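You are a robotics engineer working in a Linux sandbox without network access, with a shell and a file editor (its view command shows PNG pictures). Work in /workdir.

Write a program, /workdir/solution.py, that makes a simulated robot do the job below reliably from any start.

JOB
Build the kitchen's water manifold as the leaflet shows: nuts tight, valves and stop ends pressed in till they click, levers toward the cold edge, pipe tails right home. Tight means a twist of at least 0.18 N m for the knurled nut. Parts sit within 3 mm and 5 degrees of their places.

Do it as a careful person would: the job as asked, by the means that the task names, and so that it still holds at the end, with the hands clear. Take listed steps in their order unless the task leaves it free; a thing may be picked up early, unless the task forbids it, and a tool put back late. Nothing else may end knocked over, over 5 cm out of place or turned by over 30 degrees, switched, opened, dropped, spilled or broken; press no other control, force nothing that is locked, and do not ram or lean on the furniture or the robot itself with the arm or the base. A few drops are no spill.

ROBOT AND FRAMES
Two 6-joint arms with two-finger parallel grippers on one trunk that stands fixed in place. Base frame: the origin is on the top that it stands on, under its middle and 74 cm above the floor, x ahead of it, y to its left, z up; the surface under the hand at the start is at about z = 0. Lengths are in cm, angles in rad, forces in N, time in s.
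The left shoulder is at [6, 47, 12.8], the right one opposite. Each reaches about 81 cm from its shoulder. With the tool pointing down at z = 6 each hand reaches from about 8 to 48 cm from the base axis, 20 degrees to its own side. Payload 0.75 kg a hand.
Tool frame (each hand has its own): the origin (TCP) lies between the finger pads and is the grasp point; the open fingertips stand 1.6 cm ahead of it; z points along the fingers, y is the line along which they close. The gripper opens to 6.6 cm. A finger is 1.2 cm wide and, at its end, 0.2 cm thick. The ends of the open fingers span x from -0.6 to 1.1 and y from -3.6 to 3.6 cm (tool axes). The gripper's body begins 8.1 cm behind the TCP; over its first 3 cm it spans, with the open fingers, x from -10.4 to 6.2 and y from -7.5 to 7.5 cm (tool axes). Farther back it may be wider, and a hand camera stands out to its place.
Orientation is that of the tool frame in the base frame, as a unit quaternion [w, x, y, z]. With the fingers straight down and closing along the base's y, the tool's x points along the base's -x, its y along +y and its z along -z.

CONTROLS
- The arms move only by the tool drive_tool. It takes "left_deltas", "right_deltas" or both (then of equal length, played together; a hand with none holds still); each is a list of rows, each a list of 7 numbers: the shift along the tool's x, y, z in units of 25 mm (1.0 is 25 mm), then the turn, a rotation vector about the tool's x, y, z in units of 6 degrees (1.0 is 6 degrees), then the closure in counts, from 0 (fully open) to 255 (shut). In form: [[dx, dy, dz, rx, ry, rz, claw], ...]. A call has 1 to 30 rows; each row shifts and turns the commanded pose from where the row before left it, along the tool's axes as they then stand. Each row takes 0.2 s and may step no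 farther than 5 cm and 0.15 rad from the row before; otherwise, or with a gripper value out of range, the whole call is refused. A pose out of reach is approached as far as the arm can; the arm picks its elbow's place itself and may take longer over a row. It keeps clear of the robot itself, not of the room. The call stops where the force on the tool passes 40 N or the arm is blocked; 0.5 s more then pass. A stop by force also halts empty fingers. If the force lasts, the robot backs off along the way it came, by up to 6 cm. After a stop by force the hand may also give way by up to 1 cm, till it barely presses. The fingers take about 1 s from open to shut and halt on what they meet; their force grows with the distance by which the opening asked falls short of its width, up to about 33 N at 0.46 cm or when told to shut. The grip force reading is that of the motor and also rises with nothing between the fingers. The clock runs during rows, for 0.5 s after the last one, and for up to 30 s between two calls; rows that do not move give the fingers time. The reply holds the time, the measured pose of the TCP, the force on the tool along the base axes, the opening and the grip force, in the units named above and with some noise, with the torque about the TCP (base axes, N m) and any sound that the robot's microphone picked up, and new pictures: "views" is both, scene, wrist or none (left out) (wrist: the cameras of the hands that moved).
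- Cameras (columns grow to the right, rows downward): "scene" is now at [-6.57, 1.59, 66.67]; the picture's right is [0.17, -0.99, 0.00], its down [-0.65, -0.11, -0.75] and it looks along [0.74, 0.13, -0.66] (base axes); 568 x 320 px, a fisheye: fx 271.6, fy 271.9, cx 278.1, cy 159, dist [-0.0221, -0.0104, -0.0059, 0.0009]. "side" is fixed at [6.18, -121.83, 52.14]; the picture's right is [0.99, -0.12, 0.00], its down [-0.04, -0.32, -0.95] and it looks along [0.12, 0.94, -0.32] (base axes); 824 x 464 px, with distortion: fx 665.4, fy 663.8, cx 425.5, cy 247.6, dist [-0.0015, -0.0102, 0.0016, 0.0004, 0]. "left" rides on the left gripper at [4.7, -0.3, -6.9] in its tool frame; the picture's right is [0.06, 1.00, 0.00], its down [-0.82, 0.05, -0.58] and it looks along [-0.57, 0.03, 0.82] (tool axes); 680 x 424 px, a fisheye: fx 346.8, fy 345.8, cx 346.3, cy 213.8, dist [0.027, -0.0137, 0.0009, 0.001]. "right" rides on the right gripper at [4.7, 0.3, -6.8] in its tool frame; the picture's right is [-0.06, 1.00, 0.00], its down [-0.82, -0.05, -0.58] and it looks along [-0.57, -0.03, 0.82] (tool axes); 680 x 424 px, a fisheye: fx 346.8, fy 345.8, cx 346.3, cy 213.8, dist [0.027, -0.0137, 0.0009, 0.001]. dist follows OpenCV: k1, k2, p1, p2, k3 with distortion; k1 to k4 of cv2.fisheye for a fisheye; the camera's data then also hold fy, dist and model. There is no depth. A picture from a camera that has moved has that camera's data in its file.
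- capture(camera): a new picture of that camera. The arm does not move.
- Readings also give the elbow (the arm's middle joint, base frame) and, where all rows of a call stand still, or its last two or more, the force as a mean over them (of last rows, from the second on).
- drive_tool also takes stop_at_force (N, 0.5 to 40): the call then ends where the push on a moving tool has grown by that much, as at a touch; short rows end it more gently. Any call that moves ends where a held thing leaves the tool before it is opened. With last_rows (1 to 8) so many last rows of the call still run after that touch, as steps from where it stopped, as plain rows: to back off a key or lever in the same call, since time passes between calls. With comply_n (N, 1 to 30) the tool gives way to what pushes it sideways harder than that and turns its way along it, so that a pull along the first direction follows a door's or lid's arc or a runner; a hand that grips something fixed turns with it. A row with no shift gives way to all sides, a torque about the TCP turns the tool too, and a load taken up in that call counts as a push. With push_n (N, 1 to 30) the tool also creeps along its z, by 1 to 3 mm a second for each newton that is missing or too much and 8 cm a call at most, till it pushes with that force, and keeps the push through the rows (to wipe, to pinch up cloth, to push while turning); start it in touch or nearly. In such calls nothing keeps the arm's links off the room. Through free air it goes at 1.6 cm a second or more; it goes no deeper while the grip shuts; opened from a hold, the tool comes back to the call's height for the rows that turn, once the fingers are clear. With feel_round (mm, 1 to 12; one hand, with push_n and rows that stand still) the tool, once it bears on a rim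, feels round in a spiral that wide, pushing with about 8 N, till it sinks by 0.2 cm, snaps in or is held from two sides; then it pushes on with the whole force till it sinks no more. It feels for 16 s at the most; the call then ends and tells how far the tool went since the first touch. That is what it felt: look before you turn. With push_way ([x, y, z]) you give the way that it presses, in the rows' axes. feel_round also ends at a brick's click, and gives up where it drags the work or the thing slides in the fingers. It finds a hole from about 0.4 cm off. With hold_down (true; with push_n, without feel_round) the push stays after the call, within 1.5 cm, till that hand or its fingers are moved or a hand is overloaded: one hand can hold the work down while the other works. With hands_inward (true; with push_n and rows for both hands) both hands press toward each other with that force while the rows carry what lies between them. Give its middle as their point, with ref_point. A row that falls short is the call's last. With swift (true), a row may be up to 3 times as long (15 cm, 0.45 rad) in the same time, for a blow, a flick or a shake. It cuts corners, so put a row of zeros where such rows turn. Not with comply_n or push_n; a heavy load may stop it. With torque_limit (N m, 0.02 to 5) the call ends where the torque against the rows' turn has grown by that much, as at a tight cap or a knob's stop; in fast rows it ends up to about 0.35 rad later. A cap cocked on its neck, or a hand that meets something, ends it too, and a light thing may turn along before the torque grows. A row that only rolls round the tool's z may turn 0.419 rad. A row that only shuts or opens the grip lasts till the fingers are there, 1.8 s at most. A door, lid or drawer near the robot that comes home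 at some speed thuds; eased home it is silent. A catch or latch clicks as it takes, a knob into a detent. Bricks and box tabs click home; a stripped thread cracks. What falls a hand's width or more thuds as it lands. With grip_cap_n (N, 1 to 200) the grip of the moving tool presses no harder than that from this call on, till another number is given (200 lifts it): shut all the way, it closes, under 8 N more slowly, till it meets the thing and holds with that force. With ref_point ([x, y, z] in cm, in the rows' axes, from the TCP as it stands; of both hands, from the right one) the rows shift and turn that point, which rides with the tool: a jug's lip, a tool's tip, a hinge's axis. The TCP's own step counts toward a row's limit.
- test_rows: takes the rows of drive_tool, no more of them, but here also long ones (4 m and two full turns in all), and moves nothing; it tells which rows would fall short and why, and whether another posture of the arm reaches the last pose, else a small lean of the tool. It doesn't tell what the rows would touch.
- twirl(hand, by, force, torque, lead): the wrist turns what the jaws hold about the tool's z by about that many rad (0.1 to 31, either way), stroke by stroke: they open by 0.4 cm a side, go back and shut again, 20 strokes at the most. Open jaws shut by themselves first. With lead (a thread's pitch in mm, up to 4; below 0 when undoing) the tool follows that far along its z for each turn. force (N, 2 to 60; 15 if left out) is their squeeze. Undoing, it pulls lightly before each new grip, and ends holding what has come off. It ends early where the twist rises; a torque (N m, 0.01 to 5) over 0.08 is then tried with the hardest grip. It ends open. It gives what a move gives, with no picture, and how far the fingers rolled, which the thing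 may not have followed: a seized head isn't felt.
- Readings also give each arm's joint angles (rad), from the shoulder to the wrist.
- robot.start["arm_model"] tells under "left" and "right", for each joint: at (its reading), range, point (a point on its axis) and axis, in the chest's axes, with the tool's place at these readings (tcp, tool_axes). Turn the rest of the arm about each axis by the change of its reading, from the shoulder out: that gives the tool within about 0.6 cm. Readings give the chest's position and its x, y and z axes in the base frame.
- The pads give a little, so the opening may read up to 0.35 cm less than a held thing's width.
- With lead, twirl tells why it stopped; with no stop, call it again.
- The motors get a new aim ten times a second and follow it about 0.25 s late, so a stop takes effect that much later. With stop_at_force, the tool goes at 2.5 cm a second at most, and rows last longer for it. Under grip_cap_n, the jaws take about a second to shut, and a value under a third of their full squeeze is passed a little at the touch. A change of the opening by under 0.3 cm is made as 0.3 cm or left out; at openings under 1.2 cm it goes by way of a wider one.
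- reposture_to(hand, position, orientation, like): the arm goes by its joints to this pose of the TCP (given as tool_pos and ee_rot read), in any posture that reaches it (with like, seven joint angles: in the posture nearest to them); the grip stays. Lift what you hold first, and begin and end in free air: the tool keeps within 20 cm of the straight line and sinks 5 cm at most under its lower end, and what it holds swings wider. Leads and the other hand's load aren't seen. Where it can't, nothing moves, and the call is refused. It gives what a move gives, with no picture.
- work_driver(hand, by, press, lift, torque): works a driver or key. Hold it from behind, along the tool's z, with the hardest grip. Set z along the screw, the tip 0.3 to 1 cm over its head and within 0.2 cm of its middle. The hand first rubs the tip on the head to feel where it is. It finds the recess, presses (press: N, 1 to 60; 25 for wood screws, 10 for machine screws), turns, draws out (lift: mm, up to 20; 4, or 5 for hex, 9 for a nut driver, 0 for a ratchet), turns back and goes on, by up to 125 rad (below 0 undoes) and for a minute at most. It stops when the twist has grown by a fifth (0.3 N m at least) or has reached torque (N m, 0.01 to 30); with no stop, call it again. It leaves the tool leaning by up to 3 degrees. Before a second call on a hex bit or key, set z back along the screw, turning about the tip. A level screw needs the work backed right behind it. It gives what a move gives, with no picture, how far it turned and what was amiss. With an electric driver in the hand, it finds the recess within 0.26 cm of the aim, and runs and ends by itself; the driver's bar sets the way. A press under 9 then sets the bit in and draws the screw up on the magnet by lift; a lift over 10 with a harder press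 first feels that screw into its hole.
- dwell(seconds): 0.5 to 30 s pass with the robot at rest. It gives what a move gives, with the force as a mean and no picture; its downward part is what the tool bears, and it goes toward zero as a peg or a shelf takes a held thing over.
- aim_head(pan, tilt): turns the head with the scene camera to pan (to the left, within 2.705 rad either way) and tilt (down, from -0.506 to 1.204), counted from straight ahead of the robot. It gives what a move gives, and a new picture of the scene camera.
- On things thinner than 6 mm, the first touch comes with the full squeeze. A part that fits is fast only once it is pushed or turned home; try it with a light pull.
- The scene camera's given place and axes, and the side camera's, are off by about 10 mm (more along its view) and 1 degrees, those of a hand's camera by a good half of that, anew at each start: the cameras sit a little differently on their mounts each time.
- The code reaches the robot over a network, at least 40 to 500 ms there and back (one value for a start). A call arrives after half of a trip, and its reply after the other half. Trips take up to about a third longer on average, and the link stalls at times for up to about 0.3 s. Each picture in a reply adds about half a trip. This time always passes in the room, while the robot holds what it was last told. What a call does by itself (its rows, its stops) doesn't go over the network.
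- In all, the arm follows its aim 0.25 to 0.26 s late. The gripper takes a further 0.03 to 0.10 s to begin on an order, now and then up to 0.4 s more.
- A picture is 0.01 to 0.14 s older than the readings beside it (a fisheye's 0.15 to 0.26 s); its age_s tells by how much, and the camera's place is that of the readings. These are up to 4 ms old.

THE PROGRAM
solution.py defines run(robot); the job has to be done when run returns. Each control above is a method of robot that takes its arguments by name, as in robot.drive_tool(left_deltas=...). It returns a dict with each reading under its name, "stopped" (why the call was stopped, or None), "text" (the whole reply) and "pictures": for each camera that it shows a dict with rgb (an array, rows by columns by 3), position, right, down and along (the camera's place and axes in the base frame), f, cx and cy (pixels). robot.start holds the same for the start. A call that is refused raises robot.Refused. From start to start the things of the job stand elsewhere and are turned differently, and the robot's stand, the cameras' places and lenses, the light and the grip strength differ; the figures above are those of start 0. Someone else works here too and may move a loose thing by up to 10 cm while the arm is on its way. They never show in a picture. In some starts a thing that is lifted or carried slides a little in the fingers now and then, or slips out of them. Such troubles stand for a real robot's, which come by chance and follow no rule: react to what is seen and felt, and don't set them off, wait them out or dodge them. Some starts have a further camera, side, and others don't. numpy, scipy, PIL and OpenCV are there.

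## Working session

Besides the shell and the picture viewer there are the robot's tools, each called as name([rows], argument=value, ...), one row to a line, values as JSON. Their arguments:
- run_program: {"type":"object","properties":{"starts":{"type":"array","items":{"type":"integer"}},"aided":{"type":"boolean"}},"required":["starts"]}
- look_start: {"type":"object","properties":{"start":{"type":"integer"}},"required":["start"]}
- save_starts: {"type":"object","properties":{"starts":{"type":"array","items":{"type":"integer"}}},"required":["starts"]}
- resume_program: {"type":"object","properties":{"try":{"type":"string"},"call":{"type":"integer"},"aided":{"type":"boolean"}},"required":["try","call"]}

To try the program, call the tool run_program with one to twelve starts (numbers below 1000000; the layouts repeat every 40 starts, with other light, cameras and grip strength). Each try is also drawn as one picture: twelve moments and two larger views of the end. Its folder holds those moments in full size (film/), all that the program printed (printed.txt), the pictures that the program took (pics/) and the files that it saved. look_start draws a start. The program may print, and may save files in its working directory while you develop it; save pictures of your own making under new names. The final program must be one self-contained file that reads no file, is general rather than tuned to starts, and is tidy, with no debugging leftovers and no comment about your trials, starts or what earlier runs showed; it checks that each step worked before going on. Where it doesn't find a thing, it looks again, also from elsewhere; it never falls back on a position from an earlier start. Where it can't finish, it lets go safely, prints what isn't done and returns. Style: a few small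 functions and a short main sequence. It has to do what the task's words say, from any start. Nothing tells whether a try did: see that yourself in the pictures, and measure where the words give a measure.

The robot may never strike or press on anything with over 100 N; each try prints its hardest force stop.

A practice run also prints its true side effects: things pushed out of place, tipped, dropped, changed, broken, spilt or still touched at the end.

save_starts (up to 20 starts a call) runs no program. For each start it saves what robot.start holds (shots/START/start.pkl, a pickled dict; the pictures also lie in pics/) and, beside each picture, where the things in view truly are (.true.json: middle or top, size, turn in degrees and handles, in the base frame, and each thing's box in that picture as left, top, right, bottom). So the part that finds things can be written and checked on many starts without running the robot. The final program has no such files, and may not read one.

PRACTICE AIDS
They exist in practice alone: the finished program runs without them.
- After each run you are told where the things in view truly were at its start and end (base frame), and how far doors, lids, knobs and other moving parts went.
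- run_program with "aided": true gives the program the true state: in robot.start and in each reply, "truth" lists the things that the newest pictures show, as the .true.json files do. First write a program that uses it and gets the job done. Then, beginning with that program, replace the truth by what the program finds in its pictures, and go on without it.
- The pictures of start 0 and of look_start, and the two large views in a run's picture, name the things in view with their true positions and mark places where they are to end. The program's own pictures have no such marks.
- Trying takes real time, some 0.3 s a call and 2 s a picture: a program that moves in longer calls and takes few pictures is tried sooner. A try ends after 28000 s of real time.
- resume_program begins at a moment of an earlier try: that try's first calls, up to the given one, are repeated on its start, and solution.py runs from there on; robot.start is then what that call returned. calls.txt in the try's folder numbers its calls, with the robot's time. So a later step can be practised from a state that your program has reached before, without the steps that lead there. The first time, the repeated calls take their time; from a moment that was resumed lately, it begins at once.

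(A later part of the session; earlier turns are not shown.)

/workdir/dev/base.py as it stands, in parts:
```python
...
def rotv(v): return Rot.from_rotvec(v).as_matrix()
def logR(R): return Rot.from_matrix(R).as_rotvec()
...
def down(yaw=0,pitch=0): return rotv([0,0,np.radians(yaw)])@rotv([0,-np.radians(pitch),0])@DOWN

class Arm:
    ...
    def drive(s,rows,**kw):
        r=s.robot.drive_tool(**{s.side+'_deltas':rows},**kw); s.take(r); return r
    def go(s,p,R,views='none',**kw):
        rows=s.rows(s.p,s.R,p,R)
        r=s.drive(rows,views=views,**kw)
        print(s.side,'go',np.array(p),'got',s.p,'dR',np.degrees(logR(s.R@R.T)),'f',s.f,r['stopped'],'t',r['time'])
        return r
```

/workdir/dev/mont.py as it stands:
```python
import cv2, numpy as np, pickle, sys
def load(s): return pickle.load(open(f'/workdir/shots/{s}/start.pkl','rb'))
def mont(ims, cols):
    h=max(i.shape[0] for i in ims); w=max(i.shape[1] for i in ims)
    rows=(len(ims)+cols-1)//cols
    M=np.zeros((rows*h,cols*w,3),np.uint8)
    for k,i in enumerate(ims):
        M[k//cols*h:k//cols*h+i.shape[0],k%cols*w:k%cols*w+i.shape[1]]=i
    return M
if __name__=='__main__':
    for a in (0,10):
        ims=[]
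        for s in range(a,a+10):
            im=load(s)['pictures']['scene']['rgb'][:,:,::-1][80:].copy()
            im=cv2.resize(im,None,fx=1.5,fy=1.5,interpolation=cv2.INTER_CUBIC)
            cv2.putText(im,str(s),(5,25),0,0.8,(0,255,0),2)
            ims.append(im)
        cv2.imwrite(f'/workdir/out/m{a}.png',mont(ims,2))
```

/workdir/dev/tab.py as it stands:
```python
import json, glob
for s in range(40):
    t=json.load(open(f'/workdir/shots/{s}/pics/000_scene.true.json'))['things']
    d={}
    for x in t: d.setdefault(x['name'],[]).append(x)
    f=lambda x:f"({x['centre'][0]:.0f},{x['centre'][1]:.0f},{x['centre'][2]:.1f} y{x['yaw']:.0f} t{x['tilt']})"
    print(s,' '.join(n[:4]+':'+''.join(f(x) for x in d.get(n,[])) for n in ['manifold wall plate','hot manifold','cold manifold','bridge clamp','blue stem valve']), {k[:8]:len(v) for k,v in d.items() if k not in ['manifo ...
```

View /workdir/out/a.png

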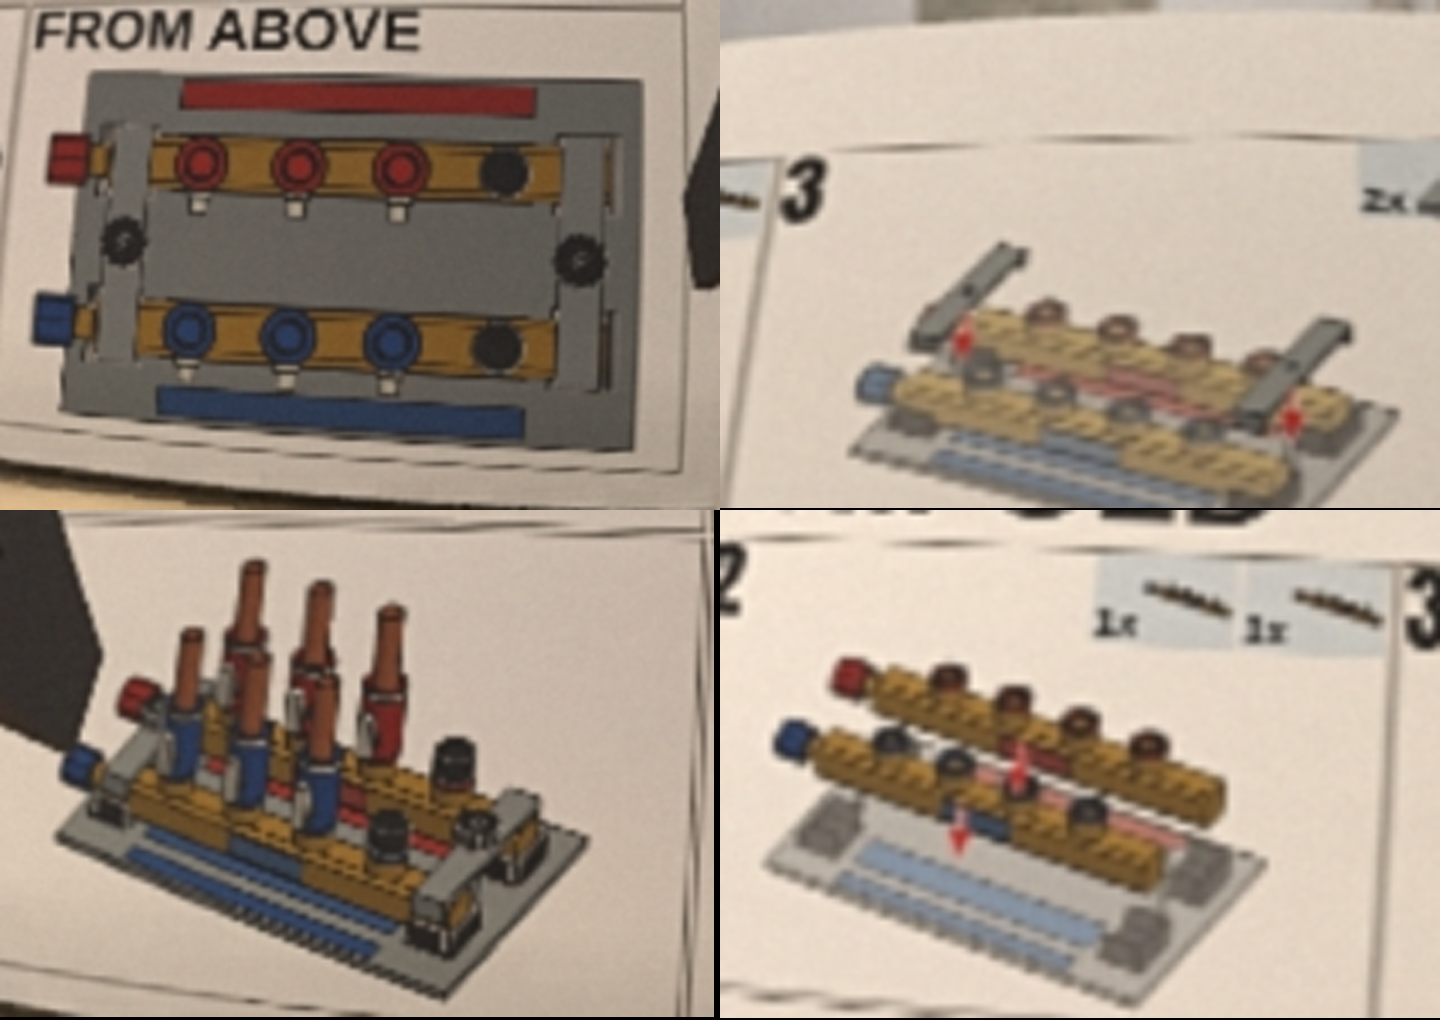

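View /workdir/out/b.png

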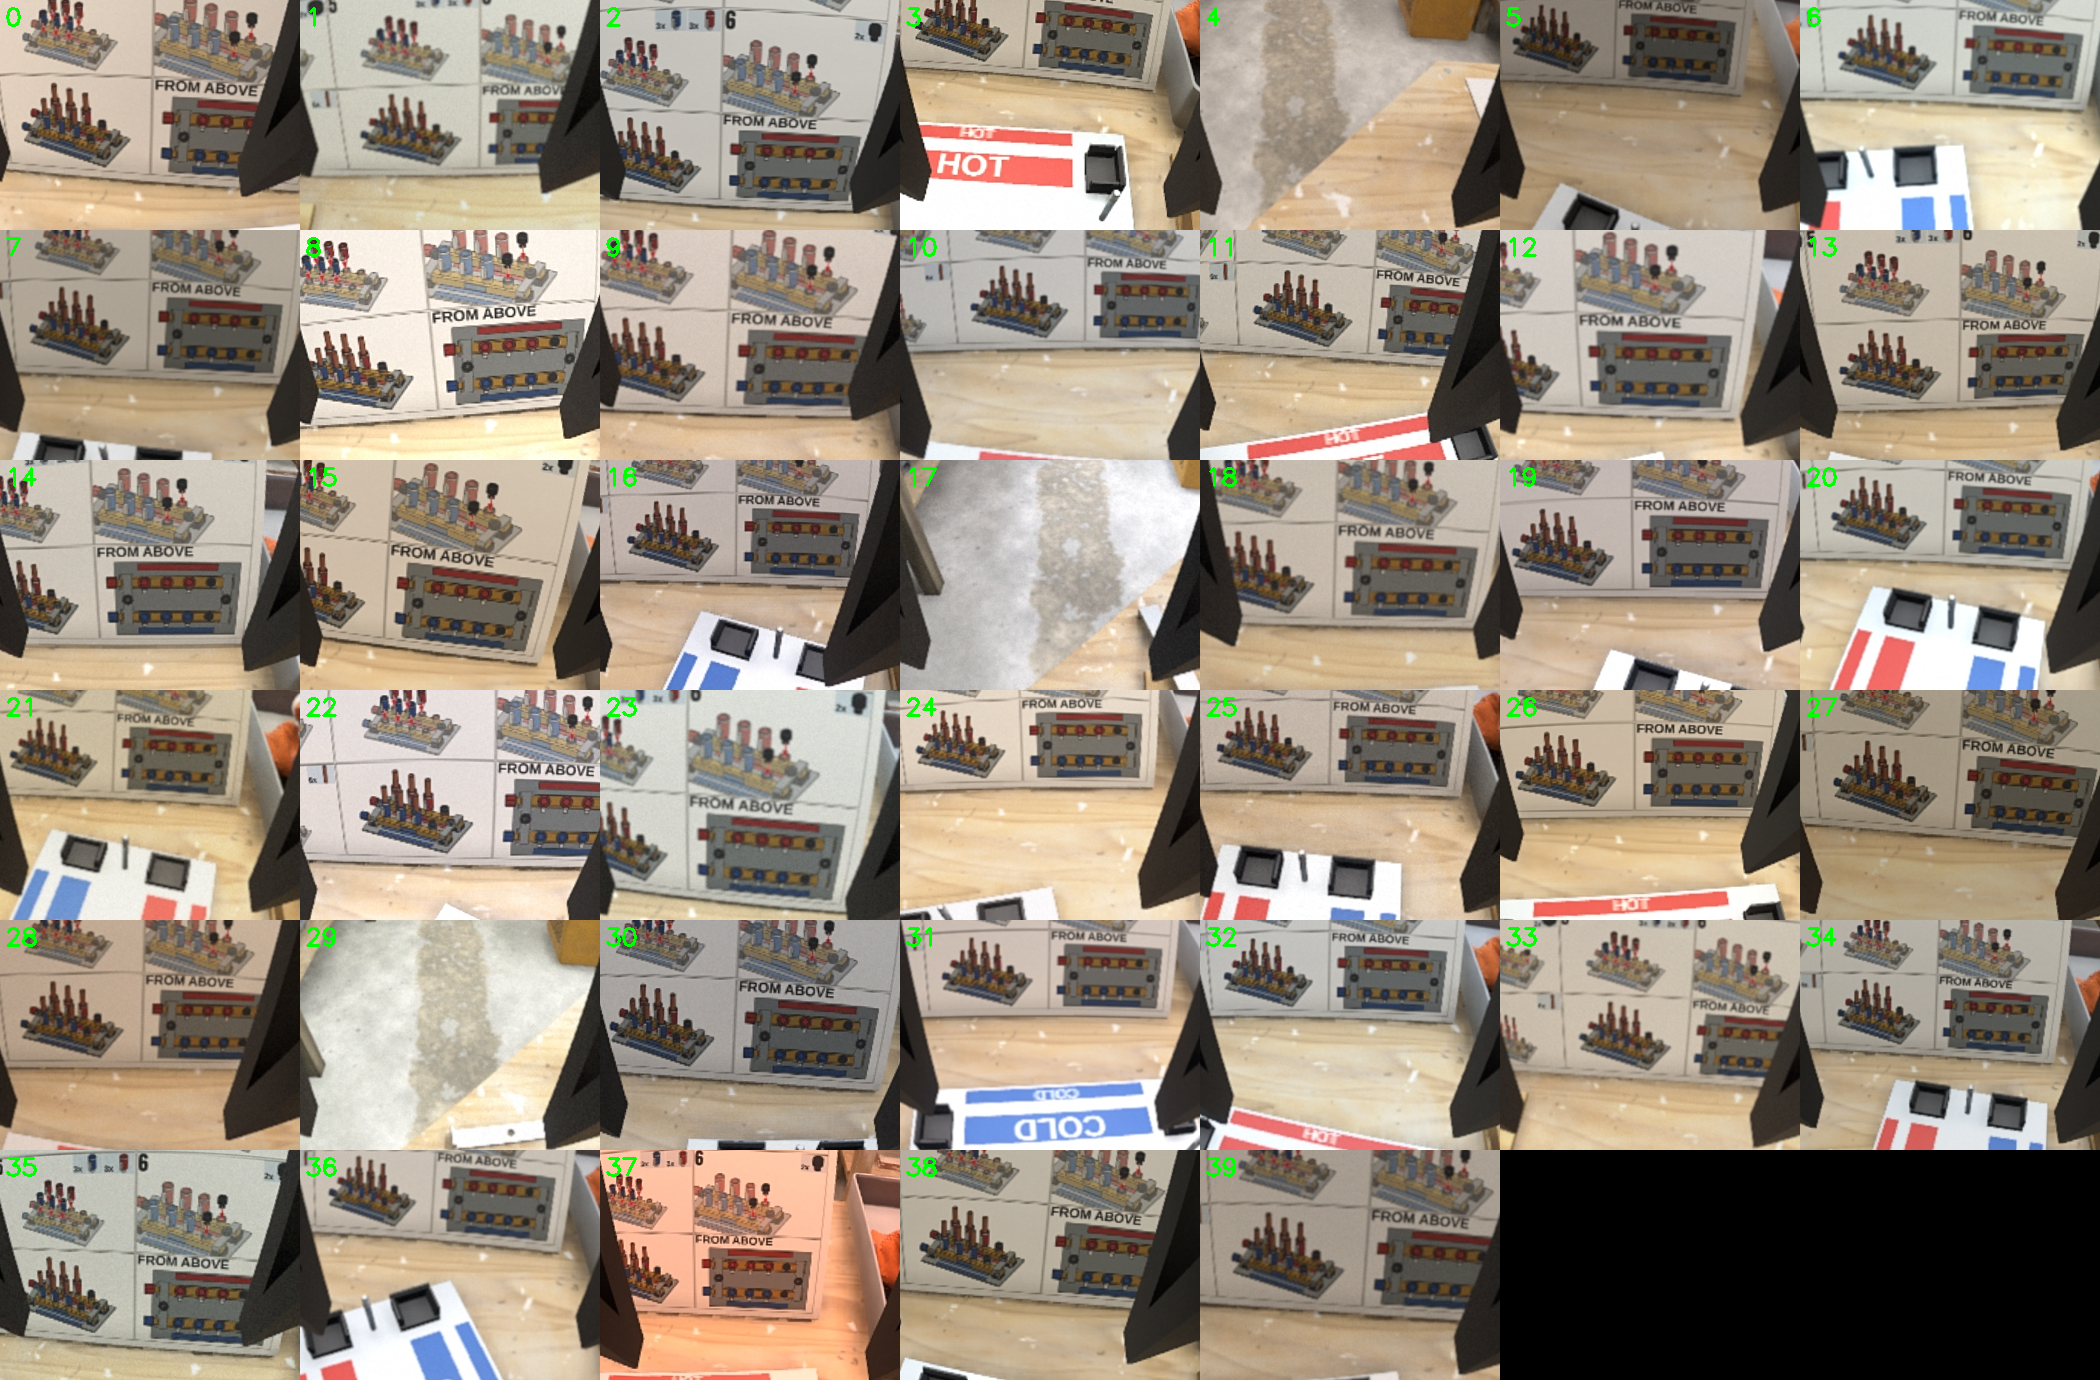

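```bash
cd /workdir
cat > dev/e2.py <<'E'
def run(robot):
    L=Arm(robot,'left'); Rr=Arm(robot,'right')
    def look(A,p,yaw,pitch):
        A.go(p,down(yaw,pitch)); A.go(p,down(yaw,pitch),views='wrist')
    look(L,[30,16,12],0,-20)
    look(L,[30,12,6],90,0)
    look(L,[30,2,6],-80,0)
    look(L,[30,12,20],0,-20)
    look(L,[24,36,16],0,-20)
    look(L,[24,30,9],0,0)
    look(L,[24,48,9],0,0)
    look(L,[34,46,9],0,-10)
    look(L,[34,46,5],0,0)
    look(L,[36,32,5],0,0)
    look(L,[36,32,15],0,0)
    look(Rr,[24,-22,22],0,-20)
    look(Rr,[18,-17,11],0,0)
    look(Rr,[19,-38,12],0,-15)
    look(Rr,[19,-38,5],0,0)
    look(Rr,[19,-38,12],0,0)
    look(Rr,[19,-30,11],70,0)
    look(Rr,[26,-28,11],0,0)
E
cat dev/base.py dev/e2.py > solution.py
```

```text
(no output)
```

run_program(starts=[0], aided=true)

```text
start 0: the program ran to its end; ended at 56 s after 36 calls; force stops 0; side effects: none; picture: runs/005_start0/film.png
truly, at the start (base frame, cm): manifold wall plate middle [31.2, 7.5, 2.7], turned -86.0 degrees; hot manifold middle [27.5, 40.2, 3.4], turned -90.0 degrees; cold manifold middle [20.2, 38.4, 3.4], turned 79.0 degrees; pipe tail middle [26.5, -27.9, 4.3], turned -180.0 degrees; pipe tail middle [26.5, -33.3, 4.3], turned -180.0 degrees; pipe tail middle [32.9, -11.7, 4.3], turned -180.0 degrees; pipe tail middle [32.9, -17.1, 4.3], turned -180.0 degrees; pipe tail middle [32.9, -22.5, 4.3], turned -180.0 degrees; pipe tail middle [32.9, -27.9, 4.3], turned -180.0 degrees; bridge clamp middle [39.1, 46.0, 1.1], turned -179.0 degrees; bridge clamp middle [39.5, 54.9, 1.1], turned -96.0 degrees; red stem valve middle [19.5, -11.7, 4.2], turned -90.0 degrees; red stem valve middle [19.5, -17.1, 4.2], turned -90.0 degrees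; red stem valve middle [19.5, -22.5, 4.2], turned -90.0 degrees; stop end middle [20.1, -27.9, 2.7], turned -180.0 degrees; blue stem valve middle [19.9, -38.4, 1.1], turned 49.0 degrees
truly, at the end (base frame, cm): manifold wall plate middle [31.2, 7.5, 2.7], turned -86.0 degrees; hot manifold middle [27.5, 40.2, 3.4], turned -90.0 degrees; cold manifold middle [20.2, 38.4, 3.4], turned 79.0 degrees; pipe tail middle [26.5, -27.9, 4.3], turned -180.0 degrees; pipe tail middle [26.5, -33.3, 4.3], turned -180.0 degrees; pipe tail middle [32.9, -11.7, 4.3], turned -180.0 degrees; pipe tail middle [32.9, -17.1, 4.3], turned -180.0 degrees; pipe tail middle [32.9, -22.5, 4.3], turned -180.0 degrees; pipe tail middle [32.9, -27.9, 4.3], turned -180.0 degrees; bridge clamp middle [39.1, 46.0, 1.1], turned -179.0 degrees; bridge clamp middle [39.5, 54.9, 1.1], turned -96.0 degrees; red stem valve middle [19.5, -11.7, 4.2], turned -90.0 degrees; red stem valve middle [19.5, -17.1, 4.2], turned -90.0 degrees; red stem valve middle [19.5, -22.5, 4.2], turned -90.0 degrees; stop end middle [20.1, -27.9, 2.7], turned -180.0 degrees; blue stem valve middle [19.9, -38.4, 1.1], turned 49.0 degrees
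 None t 22.7
left go [24 30  9] got [24.   29.98  8.93] dR [ 0.   -0.46 -0.34] f [-1.1  2.5  1.9] None t 23.5
left go [24 48  9] got [23.92 47.91  8.95] dR [0.23 1.15 0.  ] f [ 8.7  0.  -0.7] None t 25.6
left go [24 48  9] got [23.95 48.03  8.98] dR [0.11 0.34 0.11] f [ 8.1 -0.8  0.9] None t 26.4
left go [34 46  9] got [33.58 45.97  9.07] dR [-0.08 -1.17  0.35] f [-7.6  0.5 -1.1] None t 28.1
left go [34 46  9] got [34.09 45.94  9.05] dR [-0.12 -0.02 -0.1 ] f [-7.8  0.  -1.3] None t 28.9
left go [34 46  5] got [33.97 46.02  4.54] dR [0.   2.06 0.  ] f [ 8.9 -0.5 -2.5] None t 30.0
left go [34 46  5] got [33.98 45.93  4.95] dR [ 0.11 -0.34  0.11] f [ 9.5  0.5 -2.1] None t 30.8
left go [36 32  5] got [35.94 32.29  5.72] dR [ 0.  -1.6  0. ] f [-7.8  5.   0.4] None t 32.5
left go [36 32  5] got [35.96 32.04  4.96] dR [ 0.34 -0.11  0.  ] f [-6.7  3.2  0.6] None t 33.4
left go [36 32 15] got [36.21 31.88 13.58] dR [1.03 1.83 0.  ] f [ 1.6 -1.2 -6.2] None t 34.9
left go [36 32 15] got [36.12 31.83 15.13] dR [-0.46 -0.11 -0.11] f [ 3.5 -1.8 -4.1] None t 35.7
right go [ 24 -22  22] got [ 24.22 -21.9   21.92] dR [-0.66 -0.55  0.23] f [6.1 5.1 3.6] None t 37.9
right go [ 24 -22  22] got [ 23.93 -21.86  21.61] dR [-0.47  0.28 -0.03] f [7.4 8.5 3.6] None t 38.8
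right go [ 18 -17  11] got [ 18.   -16.86  11.7 ] dR [ 1.03  0.   -0.46] f [1.3 2.1 3.1] None t 40.5
right go [ 18 -17  11] got [ 18.06 -17.1   11.13] dR [ 0.57 -0.8   0.  ] f [1.2 0.3 4.4] None t 41.3
right go [ 19 -38  12] got [ 19.11 -37.91  11.84] dR [-0.52  0.51  0.42] f [7.6 4.4 0.5] None t 43.4
right go [ 19 -38  12] got [ 19.09 -38.13  11.94] dR [-0.36  0.29 -0.07] f [ 7.2  5.5 -0.5] None t 44.3
right go [ 19 -38   5] got [ 18.79 -37.89   5.32] dR [ 0.46  0.46 -0.11] f [ 7.7  4.7 -1.2] None t 45.6
right go [ 19 -38   5] got [ 19.09 -37.94   5.1 ] dR [ 0.11 -1.03 -0.11] f [3.6 0.4 2.6] None t 46.4
right go [ 19 -38  12] got [ 18.87 -38.4   11.31] dR [-0.92  1.03  0.11] f [ 0.6  2.7 -7.2] None t 47.7
right go [ 19 -38  12] got [ 18.95 -38.03  11.99] dR [0.11 0.   0.23] f [ 1.9  1.  -7.6] None t 48.5
right go [ 19 -30  11] got [ 19.03 -30.01  11.49] dR [ 0.37 -0.72 -0.62] f [-5.2 -6.1 -1.9] None t 51.4
right go [ 19 -30  11] got [ 19.12 -29.74  11.08] dR [ 0.36 -0.31  0.05] f [-2.7 -4.8 -0.2] None t 52.3
right go [ 26 -28  11] got [ 25.76 -28.17  10.78] dR [-0.34  0.34  0.8 ] f [-6.9 -5.7 -1.2] None t 55.2
right go [ 26 -28  11] got [ 26.01 -27.99  10.98] dR [-0.11  0.   -0.34] f [-6.5 -6.  -2.5] None t 56.0
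```

```bash
cd /workdir; python3 - <<'E'
import cv2,glob,sys
sys.path.insert(0,'dev')
from mont import mont
fs=sorted(glob.glob('runs/005_start0/pics/*.png'))[4:]
print([f.split('/')[-1] for f in fs])
ims=[cv2.imread(f)[:300][::-1,::-1] for f in fs]
cv2.imwrite('out/a.png',mont(ims[:10],2))
cv2.imwrite('out/b.png',mont(ims[10:],2))
E
```

```text
['002_left.png', '005_left.png', '008_left.png', '010_left.png', '013_left.png', '015_left.png', '018_left.png', '020_left.png', '022_left.png', '025_left.png', '027_left.png', '030_right.png', '032_right.png', '035_right.png', '037_right.png', '039_right.png', '042_right.png', '045_right.png']
```

View /workdir/out/a.png

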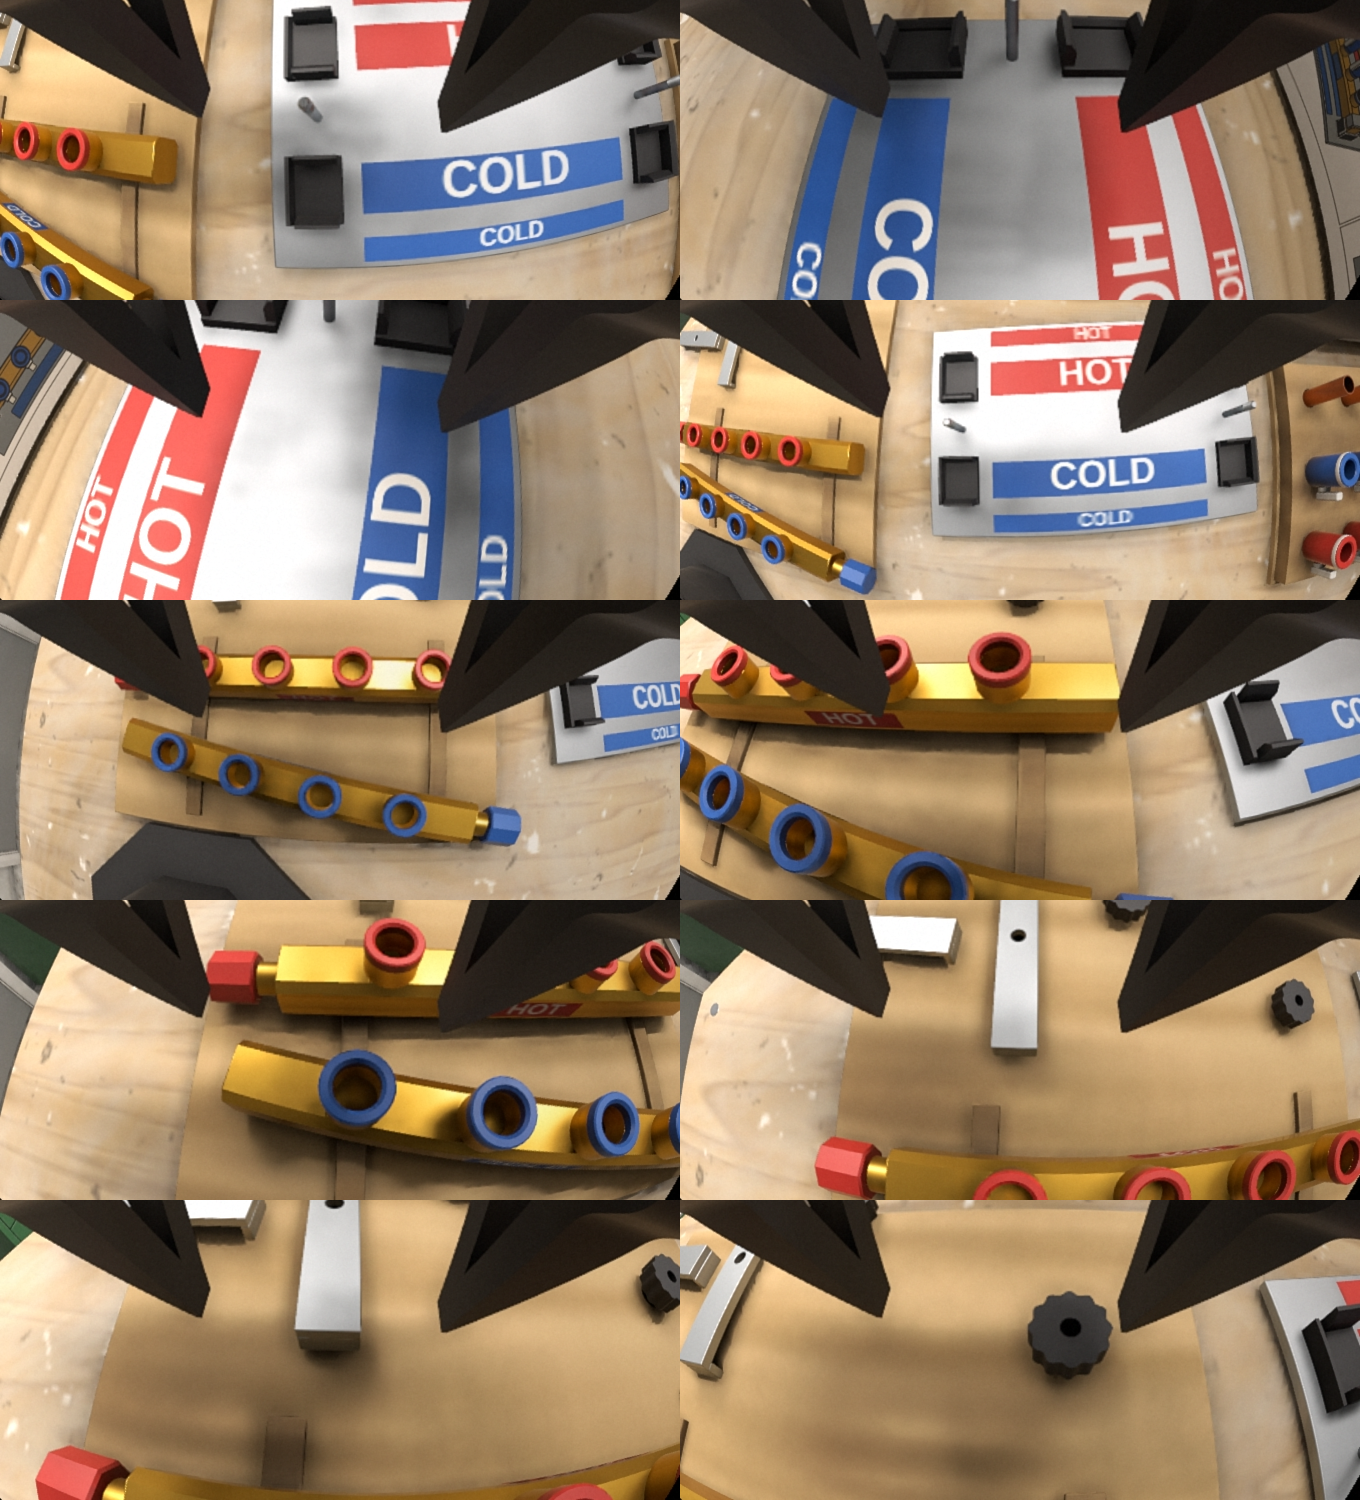

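View /workdir/out/b.png

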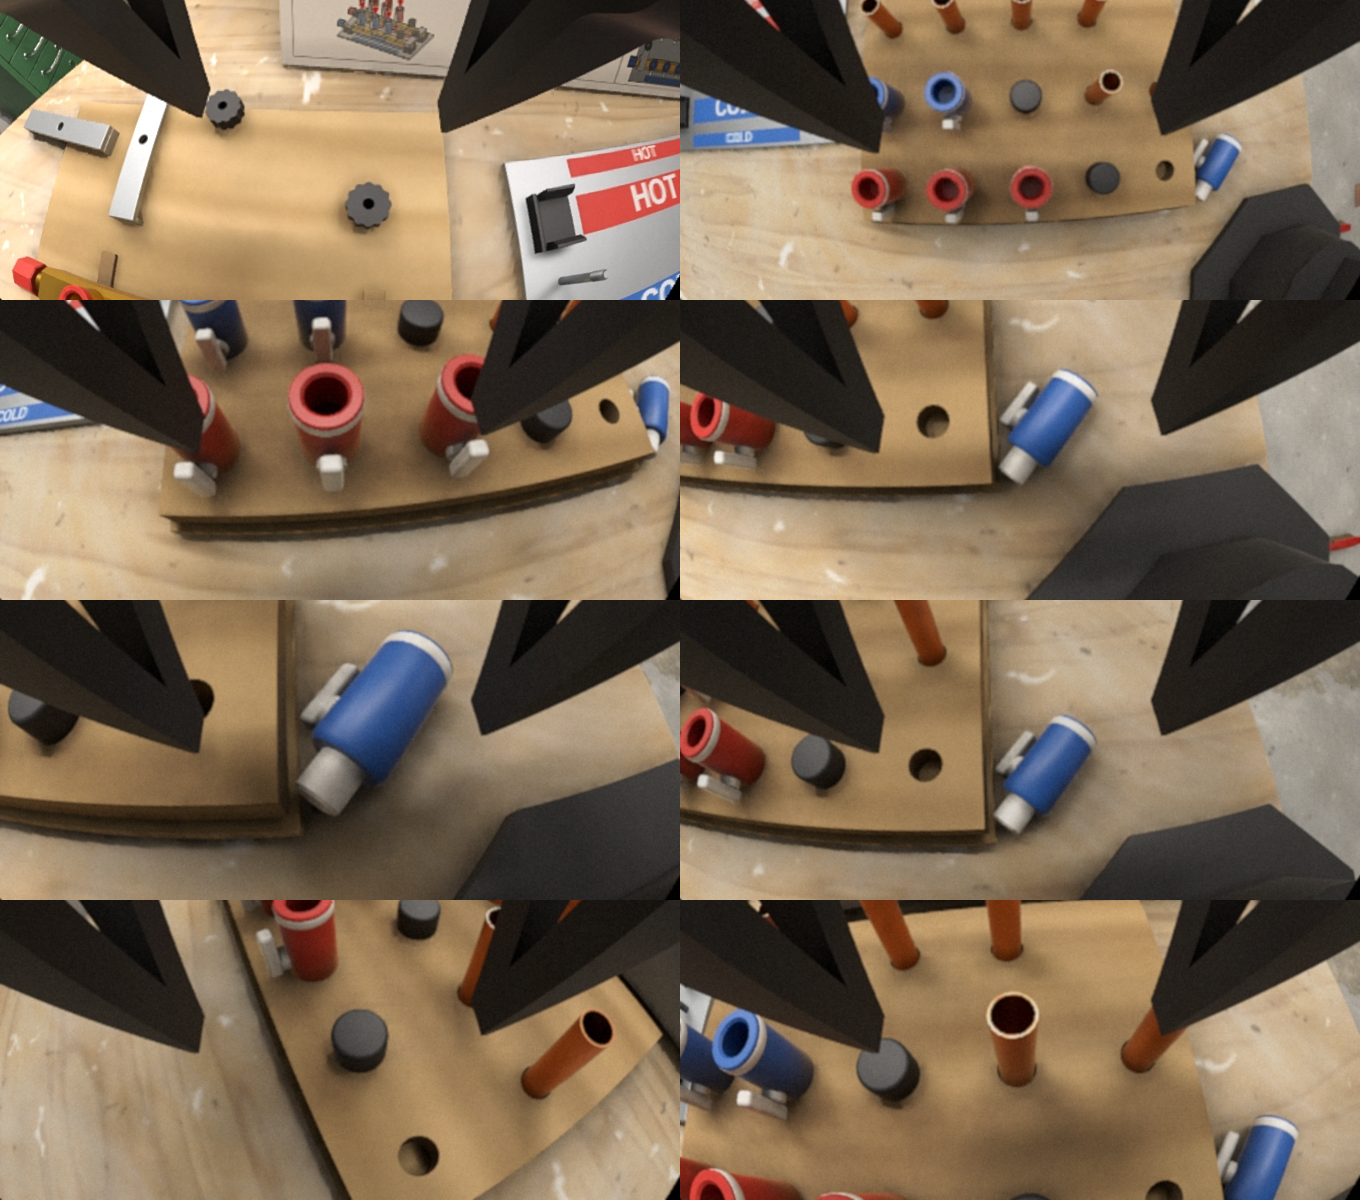

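```bash
cd /workdir; df -h /workdir | tail -1; cat >> dev/base.py <<'E'

class Logger:
    def __init__(s,robot):
        s._r=robot; s.start=robot.start; s.Refused=robot.Refused; s.log=[('start',{},s.strip(robot.start))]
    def strip(s,r):
        r=dict(r); r['pictures']={k:{a:b for a,b in v.items() if a!='rgb'} for k,v in r.get('pictures',{}).items()}; return r
    def __getattr__(s,n):
        def f(**kw):
            r=getattr(s._r,n)(**kw); s.log.append((n,kw,s.strip(r))); return r
        return f
    def save(s): pickle.dump(s.log,open('log.pkl','wb'))
E
cat > dev/e3.py <<'E'
def run(robot):
    robot=Logger(robot)
    try: main(robot)
    finally: robot.save()
def main(robot):
    L=Arm(robot,'left'); Rr=Arm(robot,'right')
    rng=np.random.default_rng(0)
    for y in (-2,-4,-6,-8):
        rows=L.rows(L.p,L.R,[30,y,6],down(0),n=1)
        print(y,robot.test_rows(left_deltas=rows)['text'][:300])
    C=np.array([31.2,7.5,0])
    for A,sy in ((L,1),(Rr,-1)):
        S=np.array([6,47*sy,12.8]); az0=np.degrees(np.arctan2(C[1]-S[1],C[0]-S[0]))
        if sy<0:
            L.go([30,25,25],down(0)); L.go([30,50,25],down(0)); Rr.go([28,-20,25],down(0))
        k=0
        while k<36:
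            yaw=az0+rng.uniform(-80,80)*(1 if k%3 else 1.9); pitch=rng.uniform(-30,30); roll=rng.uniform(-15,15)
            R=down(yaw,pitch)@rotv([np.radians(roll),0,0])
            h=rng.uniform(13,24)
            v=R@rotv([0,-np.radians(15),0])@[0,0,1]
            cam=C+[rng.uniform(-4,4),rng.uniform(-4,4),0]+v*(h+7)/v[2]
            p=cam-R@[4.7,0,-6.9]
            w=p-20*R[:,2]-S
            if np.linalg.norm(w)>58.5 or p[0]>36 or p[2]<12 or p[0]<18: continue
            if abs(yaw-az0)>150: continue
            k+=1
            mid=down(az0)
            if np.linalg.norm(logR(A.R.T@R))>2.2: A.go(A.p+[0,3*sy,0],down(az0,15))
            A.go(p,R)
            robot.dwell(seconds=0.5)
            robot.capture(camera=A.side)
    for c in (0,60,120,180,255):
        Rr.claw=c; Rr.drive([[0,0,0,0,0,0,c]]*3,views='none'); robot.dwell(seconds=0.5); robot.capture(camera='right')
E
cat dev/base.py dev/e3.py > solution.py
```

```text
/dev/vda        252G  1.7G   80G   2% /
```

run_program(starts=[0], aided=true)

```text
start 0: the program ran to its end; ended at 338 s after 248 calls; force stops 0; side effects: none; picture: runs/006_start0/film.png
truly, at the start (base frame, cm): manifold wall plate middle [31.2, 7.5, 2.7], turned -86.0 degrees; hot manifold middle [27.5, 40.2, 3.4], turned -90.0 degrees; cold manifold middle [20.2, 38.4, 3.4], turned 79.0 degrees; pipe tail middle [26.5, -27.9, 4.3], turned -180.0 degrees; pipe tail middle [26.5, -33.3, 4.3], turned -180.0 degrees; pipe tail middle [32.9, -11.7, 4.3], turned -180.0 degrees; pipe tail middle [32.9, -17.1, 4.3], turned -180.0 degrees; pipe tail middle [32.9, -22.5, 4.3], turned -180.0 degrees; pipe tail middle [32.9, -27.9, 4.3], turned -180.0 degrees; bridge clamp middle [39.1, 46.0, 1.1], turned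 -179.0 degrees; bridge clamp middle [39.5, 54.9, 1.1], turned -96.0 degrees; red stem valve middle [19.5, -11.7, 4.2], turned -90.0 degrees; red stem valve middle [19.5, -17.1, 4.2], turned -90.0 degrees; red stem valve middle [19.5, -22.5, 4.2], turned -90.0 degrees; stop end middle [20.1, -27.9, 2.7], turned -180.0 degrees; blue stem valve middle [19.9, -38.4, 1.1], turned 49.0 degrees
truly, at the end (base frame, cm): manifold wall plate middle [31.2, 7.5, 2.7], turned -86.0 degrees; hot manifold middle [27.5, 40.2, 3.4], turned -90.0 degrees; cold manifold middle [20.2, 38.4, 3.4], turned 79.0 degrees; pipe tail middle [26.5, -27.9, 4.3], turned -180.0 degrees; pipe tail middle [26.5, -33.3, 4.3], turned -180.0 degrees; pipe tail middle [32.9, -11.7, 4.3], turned -180.0 degrees; pipe tail middle [32.9, -17.1, 4.3], turned -180.0 degrees; pipe tail middle [32.9, -22.5, 4.3], turned -180.0 degrees; pipe tail middle [32.9, -27.9, 4.3], turned -180.0 degrees; bridge clamp middle [39.1, 46.0, 1.1], turned -179.0 degrees; bridge clamp middle [39.5, 54.9, 1.1], turned -96.0 degrees; red stem valve middle [19.5, -11.7, 4.2], turned -90.0 degrees; red stem valve middle [19.5, -17.1, 4.2], turned -90.0 degrees; red stem valve middle [19.5, -22.5, 4.2], turned -90.0 degrees; stop end middle [20.1, -27.9, 2.7], turned -180.0 degrees; blue stem valve middle [19.9, -38.4, 1.1], turned 49.0 degrees
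 go [20.59  1.43 21.12] got [20.31  1.57 21.22] dR [-0.3  -0.32 -0.54] f [ 3.4 14.9  4.3] None t 240.6
right go [31.26 -0.96 20.87] got [31.33 -1.44 22.15] dR [ 1.58 -0.5  -0.29] f [ -8.5 -10.9  -5.5] None t 245.0
right go [23.39  2.48 16.12] got [23.59  2.38 16.2 ] dR [ 0.34 -0.16  0.41] f [ -2.4 -13.8  -4.1] None t 248.9
right go [31.49 -2.75 20.58] got [31.23 -2.6  19.44] dR [-1.37  0.88 -0.31] f [-4.8 -5.5 -5.7] None t 252.4
right go [26.31  0.68 19.11] got [26.43  0.4  20.28] dR [ 1.18 -0.63  0.46] f [ -5.2 -15.6  -6.3] None t 255.8
right go [29.19  3.27 18.5 ] got [29.    3.26 18.64] dR [-0.35 -0.   -0.69] f [ -6.1 -14.8  -4.5] None t 259.3
right go [28.    4.65 15.68] got [28.33  4.89 16.24] dR [ 0.71 -0.42  0.75] f [1.4 1.8 5.2] None t 262.7
right go [33.69  1.69 12.8 ] got [33.4   1.5  12.14] dR [-0.63  0.01  0.09] f [-12.2 -14.8  -4.2] None t 266.2
right go [33.4  -1.5  12.14] got [33.56 -1.29 10.36] dR [-1.21  1.75 -0.7 ] f [ 9.4 14.3  0.3] None t 270.6
right go [28.78  1.6  18.6 ] got [28.44  1.1  20.34] dR [ 1.73 -1.31 -0.06] f [ -7.5 -16.3  -6.1] None t 273.0
right go [19.24 -0.04 25.5 ] got [19.47  0.59 24.01] dR [-1.53  0.04  0.49] f [ 3.  14.5  3.5] None t 277.4
right go [25.78  3.09 16.31] got [25.75  2.89 18.44] dR [ 1.63 -0.55 -0.09] f [1.  2.  4.4] None t 280.1
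right go [26.68  0.26 19.4 ] got [26.3   0.04 18.87] dR [-0.28  0.09  0.43] f [ -8.6 -13.6  -5. ] None t 282.9
right go [25.53  1.78 20.94] got [25.87  2.08 19.74] dR [-0.99  0.66 -1.14] f [ 5.5 15.3  5.5] None t 288.0
right go [24.97  1.12 22.16] got [24.99  1.18 21.64] dR [-0.77  0.22  0.89] f [ 6.2 17.6  5.2] None t 292.2
right go [24.99 -1.82 21.64] got [25.01 -1.85 21.94] dR [ 0.39 -0.41 -0.27] f [ 4.9 13.7  4.9] None t 294.7
right go [28.3   9.49 12.76] got [28.2   9.25 14.55] dR [ 1.79 -0.06 -0.27] f [ -1.7 -10.8  -0.8] None t 299.2
right go [28.2   6.25 14.55] got [28.07  6.54 12.05] dR [-2.81  0.34  0.64] f [ 8.2 20.6  3.1] None t 304.9
right go [21.59 -1.37 24.91] got [21.44 -1.33 25.57] dR [ 1.29 -0.23  0.04] f [ 3.4 14.1  4.6] None t 306.7
right go [33.49 -7.31 22.04] got [33.02 -8.35 23.11] dR [ 1.06 -0.2  -0.49] f [-8.4 -8.3 -6.1] None t 310.1
right go [27.58  2.8  14.18] got [28.12  2.84 14.28] dR [-0.13  0.52 -0.36] f [ -4.1 -14.2  -3.9] None t 314.6
right go [32.6  -0.94 16.09] got [32.73 -0.26 14.26] dR [-1.4   0.2   1.14] f [10.3 17.1  3. ] None t 319.4
right go [30.75 -0.78 24.65] got [30.69 -1.09 24.69] dR [-0.34  0.25 -0.15] f [-2.5 -2.6 -6.1] None t 322.5
```

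```bash
cd /workdir; head -12 runs/006_start0/printed.txt | cut -c1-330; cat > dev/kin.py <<'E'
import numpy as np, cv2, pickle, glob, json
from scipy.spatial.transform import Rotation as Rot
np.set_printoptions(precision=3, suppress=True, linewidth=200)
def quat2R(q): return Rot.from_quat([q[1],q[2],q[3],q[0]]).as_matrix()
def rotv(v): return cv2.Rodrigues(np.array(v,float))[0]
def logR(R): return Rot.from_matrix(R).as_rotvec()
def T(R=np.eye(3),t=(0,0,0)):
    M=np.eye(4); M[:3,:3]=R; M[:3,3]=t; return M
inv=np.linalg.inv
def loadrun(d):
    log=pickle.load(open(d+'/log.pkl','rb'))
    files={c:sorted(glob.glob(d+f'/pics/*_{c}.png'),key=lambda f:int(f.split('/')[-1].split('_')[0])) for c in ('left','right','scene','side')}
    for n,kw,r in log:
        for c,p in r['pictures'].items():
            p['file']=files[c].pop(0)
    return log
def rgb(p): return cv2.imread(p['file'])[:,:,::-1]
J=[0,1,3,4,5,6]
def zero_model(m):
    at=np.array(m['at'])[J]; P=np.array(m['point'])[J]+[0,0,12.8]; A=np.array(m['axis'])[J]; A/=np.linalg.norm(A,axis=1)[:,None]
    M=np.eye(4); Ps=[];As=[]
    for p,a,q in zip(P,A,at):
        Ps.append(M[:3,:3]@p+M[:3,3]); As.append(M[:3,:3]@a)
        R=rotv(-a*q); M=M@T(R,p-R@p)
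    return np.array(Ps),np.array(As),M@T(np.array(m['tool_axes']).T,np.array(m['tcp'])+[0,0,12.8])
E
python3 - <<'E'
import sys; sys.path.insert(0,'dev')
from kin import *
for s in (0,1,7):
    st=pickle.load(open(f'shots/{s}/start.pkl','rb'))
    for side in ('left','right')[:2 if s==0 else 1]:
        P,A,M=zero_model(st['arm_model'][side]); print(s,side); print(np.c_[P,A]); print(M[:3])
for s in range(0,40,4):
    st=pickle.load(open(f'shots/{s}/start.pkl','rb'))
    for side in ('left','right')[:1]:
        p=st['pictures'][side]; R=quat2R(st[side+'_ee_rot'])
        print(s,side,R.T@(p['position']-st[side+'_tool_pos']),R.T@p['along'],R.T@p['right'],p['f'],p['cx'],p['cy'],p['rgb'].shape,st['chest position'],list(st['pictures']),st['arm_model']['left']['point'][1])
E
```

```text
-2 every row is in reach
-4 every row is in reach
-6 every row is in reach
-8 left hand would fall short: row 1 (row 1: the arm is stretched; short by 2.2 cm and 0.0 rad; no clear posture reaches the last pose from here; it does with the tool turned by [-0.524, 0.0, 0.0] rad about the base axes)
left go [24.54  8.48 24.7 ] got [24.64  8.24 24.03] dR [1.23 0.27 0.21] f [  4.8 -11.6   4.2] None t 2.3
left go [28.97  8.58 14.32] got [28.66  8.51 16.09] dR [-2.22 -0.82 -0.22] f [-0.9 -1.7  4. ] None t 6.2
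left go [30.18 19.3  19.63] got [30.46 19.27 18.23] dR [ 1.36  0.91 -0.37] f [ 7.6 -6.4  1.3] None t 9.7
left go [29.03  7.05 22.21] got [29.    7.57 23.33] dR [-0.85 -0.88  0.38] f [-7.7 12.5 -6.6] None t 13.1
left go [26.78  4.19 18.52] got [26.75  4.05 18.7 ] dR [ 0.05 -0.02  0.42] f [-1.8  5.5  1. ] None t 16.6
left go [33.92 22.37 17.1 ] got [34.15 21.95 16.03] dR [ 0.83  0.7  -0.61] f [ 9.  -5.6 -0.2] None t 20.4
left go [28.4  26.08 20.7 ] got [28.7  26.19 20.71] dR [-0.54  0.19  0.07] f [ 7.4 -3.5  3.1] None t 23.4
left go [29.51 11.87 18.44] got [29.09 12.2  19.2 ] dR [-0.13 -1.21 -0.05] f [-5.2  7.4 -3.7] None t 28.1
0 left
[[ 6.    47.     8.     0.     0.    -1.   ]
 [ 6.    47.    12.8    0.     1.     0.   ]
 [11.947 46.998 42.803  0.     1.    -0.   ]
 [11.951 46.996 62.809 -0.     0.    -1.   ]
 [11.957 47.002 72.81   0.     1.     0.   ]
 [11.964 47.002 83.281 -0.     0.    -1.   ]]
[[ 1.     0.001 -0.001 11.955]
 [-0.001  1.    -0.    46.994]
 [ 0.001  0.     1.    92.782]]
0 right
[[  6.    -47.      8.      0.      0.      1.   ]
 [  6.    -47.     12.8    -0.      1.      0.   ]
 [ 11.951 -47.002  42.803  -0.      1.      0.   ]
 [ 11.956 -46.998  62.806   0.     -0.      1.   ]
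 [ 11.958 -47.005  72.804   0.      1.      0.   ]
 [ 11.952 -46.999  83.274   0.      0.      1.   ]]
[[  1.     -0.001  -0.001  11.945]
 [  0.001   1.      0.    -46.998]
 [  0.001  -0.      1.     92.775]]
1 left
[[ 6.    47.     8.     0.     0.    -1.   ]
 [ 6.    47.    12.8   -0.     1.     0.   ]
 [11.955 47.005 42.8   -0.     1.     0.   ]
 [11.95  47.004 62.806  0.    -0.    -1.   ]
 [11.957 46.996 72.801  0.     1.    -0.   ]
 [11.957 46.998 83.272 -0.    -0.    -1.   ]]
[[ 1.     0.001 -0.001 11.945]
 [-0.001  1.     0.    47.001]
 [ 0.001 -0.     1.    92.773]]
7 left
[[ 6.    47.     8.     0.     0.    -1.   ]
 [ 6.    47.    12.8    0.     1.     0.   ]
 [11.953 46.994 42.803  0.     1.    -0.   ]
 [11.95  46.995 62.801  0.     0.    -1.   ]
 [11.949 46.996 72.8    0.     1.    -0.   ]
 [11.945 46.996 83.272  0.    -0.    -1.   ]]
[[ 1.     0.001 -0.001 11.931]
 [-0.001  1.     0.    46.996]
 [ 0.001 -0.     1.    92.773]]
0 left [ 4.754 -0.313 -6.716] [-0.576  0.035  0.817] [ 0.06   0.998 -0.   ] 346.8 346.3 213.8 (424, 680, 3) [-0.0, 0.0, 12.8] ['scene', 'right', 'left', 'side'] [6.0, 47.0, 0.0]
4 left [ 4.72  -0.313 -6.761] [-0.572  0.035  0.819] [ 0.06   0.998 -0.001] 346.8 346.3 213.8 (424, 680, 3) [0.01, -0.0, 12.8] ['scene', 'right', 'left', 'side'] [6.0, 47.0, 0.0]
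8 left [ 4.653 -0.328 -6.727] [-0.573  0.034  0.819] [ 0.059  0.998 -0.001] 346.8 346.3 213.8 (424, 680, 3) [-0.01, 0.0, 12.8] ['scene', 'right', 'left', 'side'] [6.0, 47.0, 0.0]
12 left [ 4.663 -0.245 -6.707] [-0.573  0.033  0.819] [0.06  0.998 0.002] 346.8 346.3 213.8 (424, 680, 3) [0.0, -0.02, 12.8] ['scene', 'right', 'left', 'side'] [6.0, 47.0, 0.0]
16 left [ 4.724 -0.245 -6.746] [-0.576  0.034  0.817] [0.059 0.998 0.001] 346.8 346.3 213.8 (424, 680, 3) [-0.0, 0.01, 12.79] ['scene', 'right', 'left', 'side'] [6.0, 47.0, 0.0]
20 left [ 4.712 -0.334 -6.728] [-0.575  0.035  0.818] [ 0.061  0.998 -0.   ] 346.8 346.3 213.8 (424, 680, 3) [0.01, 0.0, 12.79] ['scene', 'right', 'left', 'side'] [6.0, 47.0, 0.0]
24 left [ 4.713 -0.324 -6.728] [-0.576  0.035  0.817] [0.061 0.998 0.001] 346.8 346.3 213.8 (424, 680, 3) [0.01, 0.0, 12.8] ['scene', 'right', 'left', 'side'] [6.0, 47.0, 0.0]
28 left [ 4.674 -0.248 -6.746] [-0.575  0.034  0.818] [0.06  0.998 0.001] 346.8 346.3 213.8 (424, 680, 3) [0.01, -0.0, 12.81] ['scene', 'right', 'left', 'side'] [6.0, 47.0, 0.0]
32 left [ 4.71  -0.278 -6.766] [-0.575  0.034  0.818] [0.06  0.998 0.001] 346.8 346.3 213.8 (424, 680, 3) [-0.02, 0.02, 12.8] ['scene', 'right', 'left', 'side'] [6.0, 47.0, 0.0]
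36 left [ 4.73  -0.309 -6.706] [-0.574  0.036  0.818] [ 0.062  0.998 -0.001] 346.8 346.3 213.8 (424, 680, 3) [0.01, 0.01, 12.79] ['scene', 'right', 'left', 'side'] [6.0, 47.0, 0.0]
```

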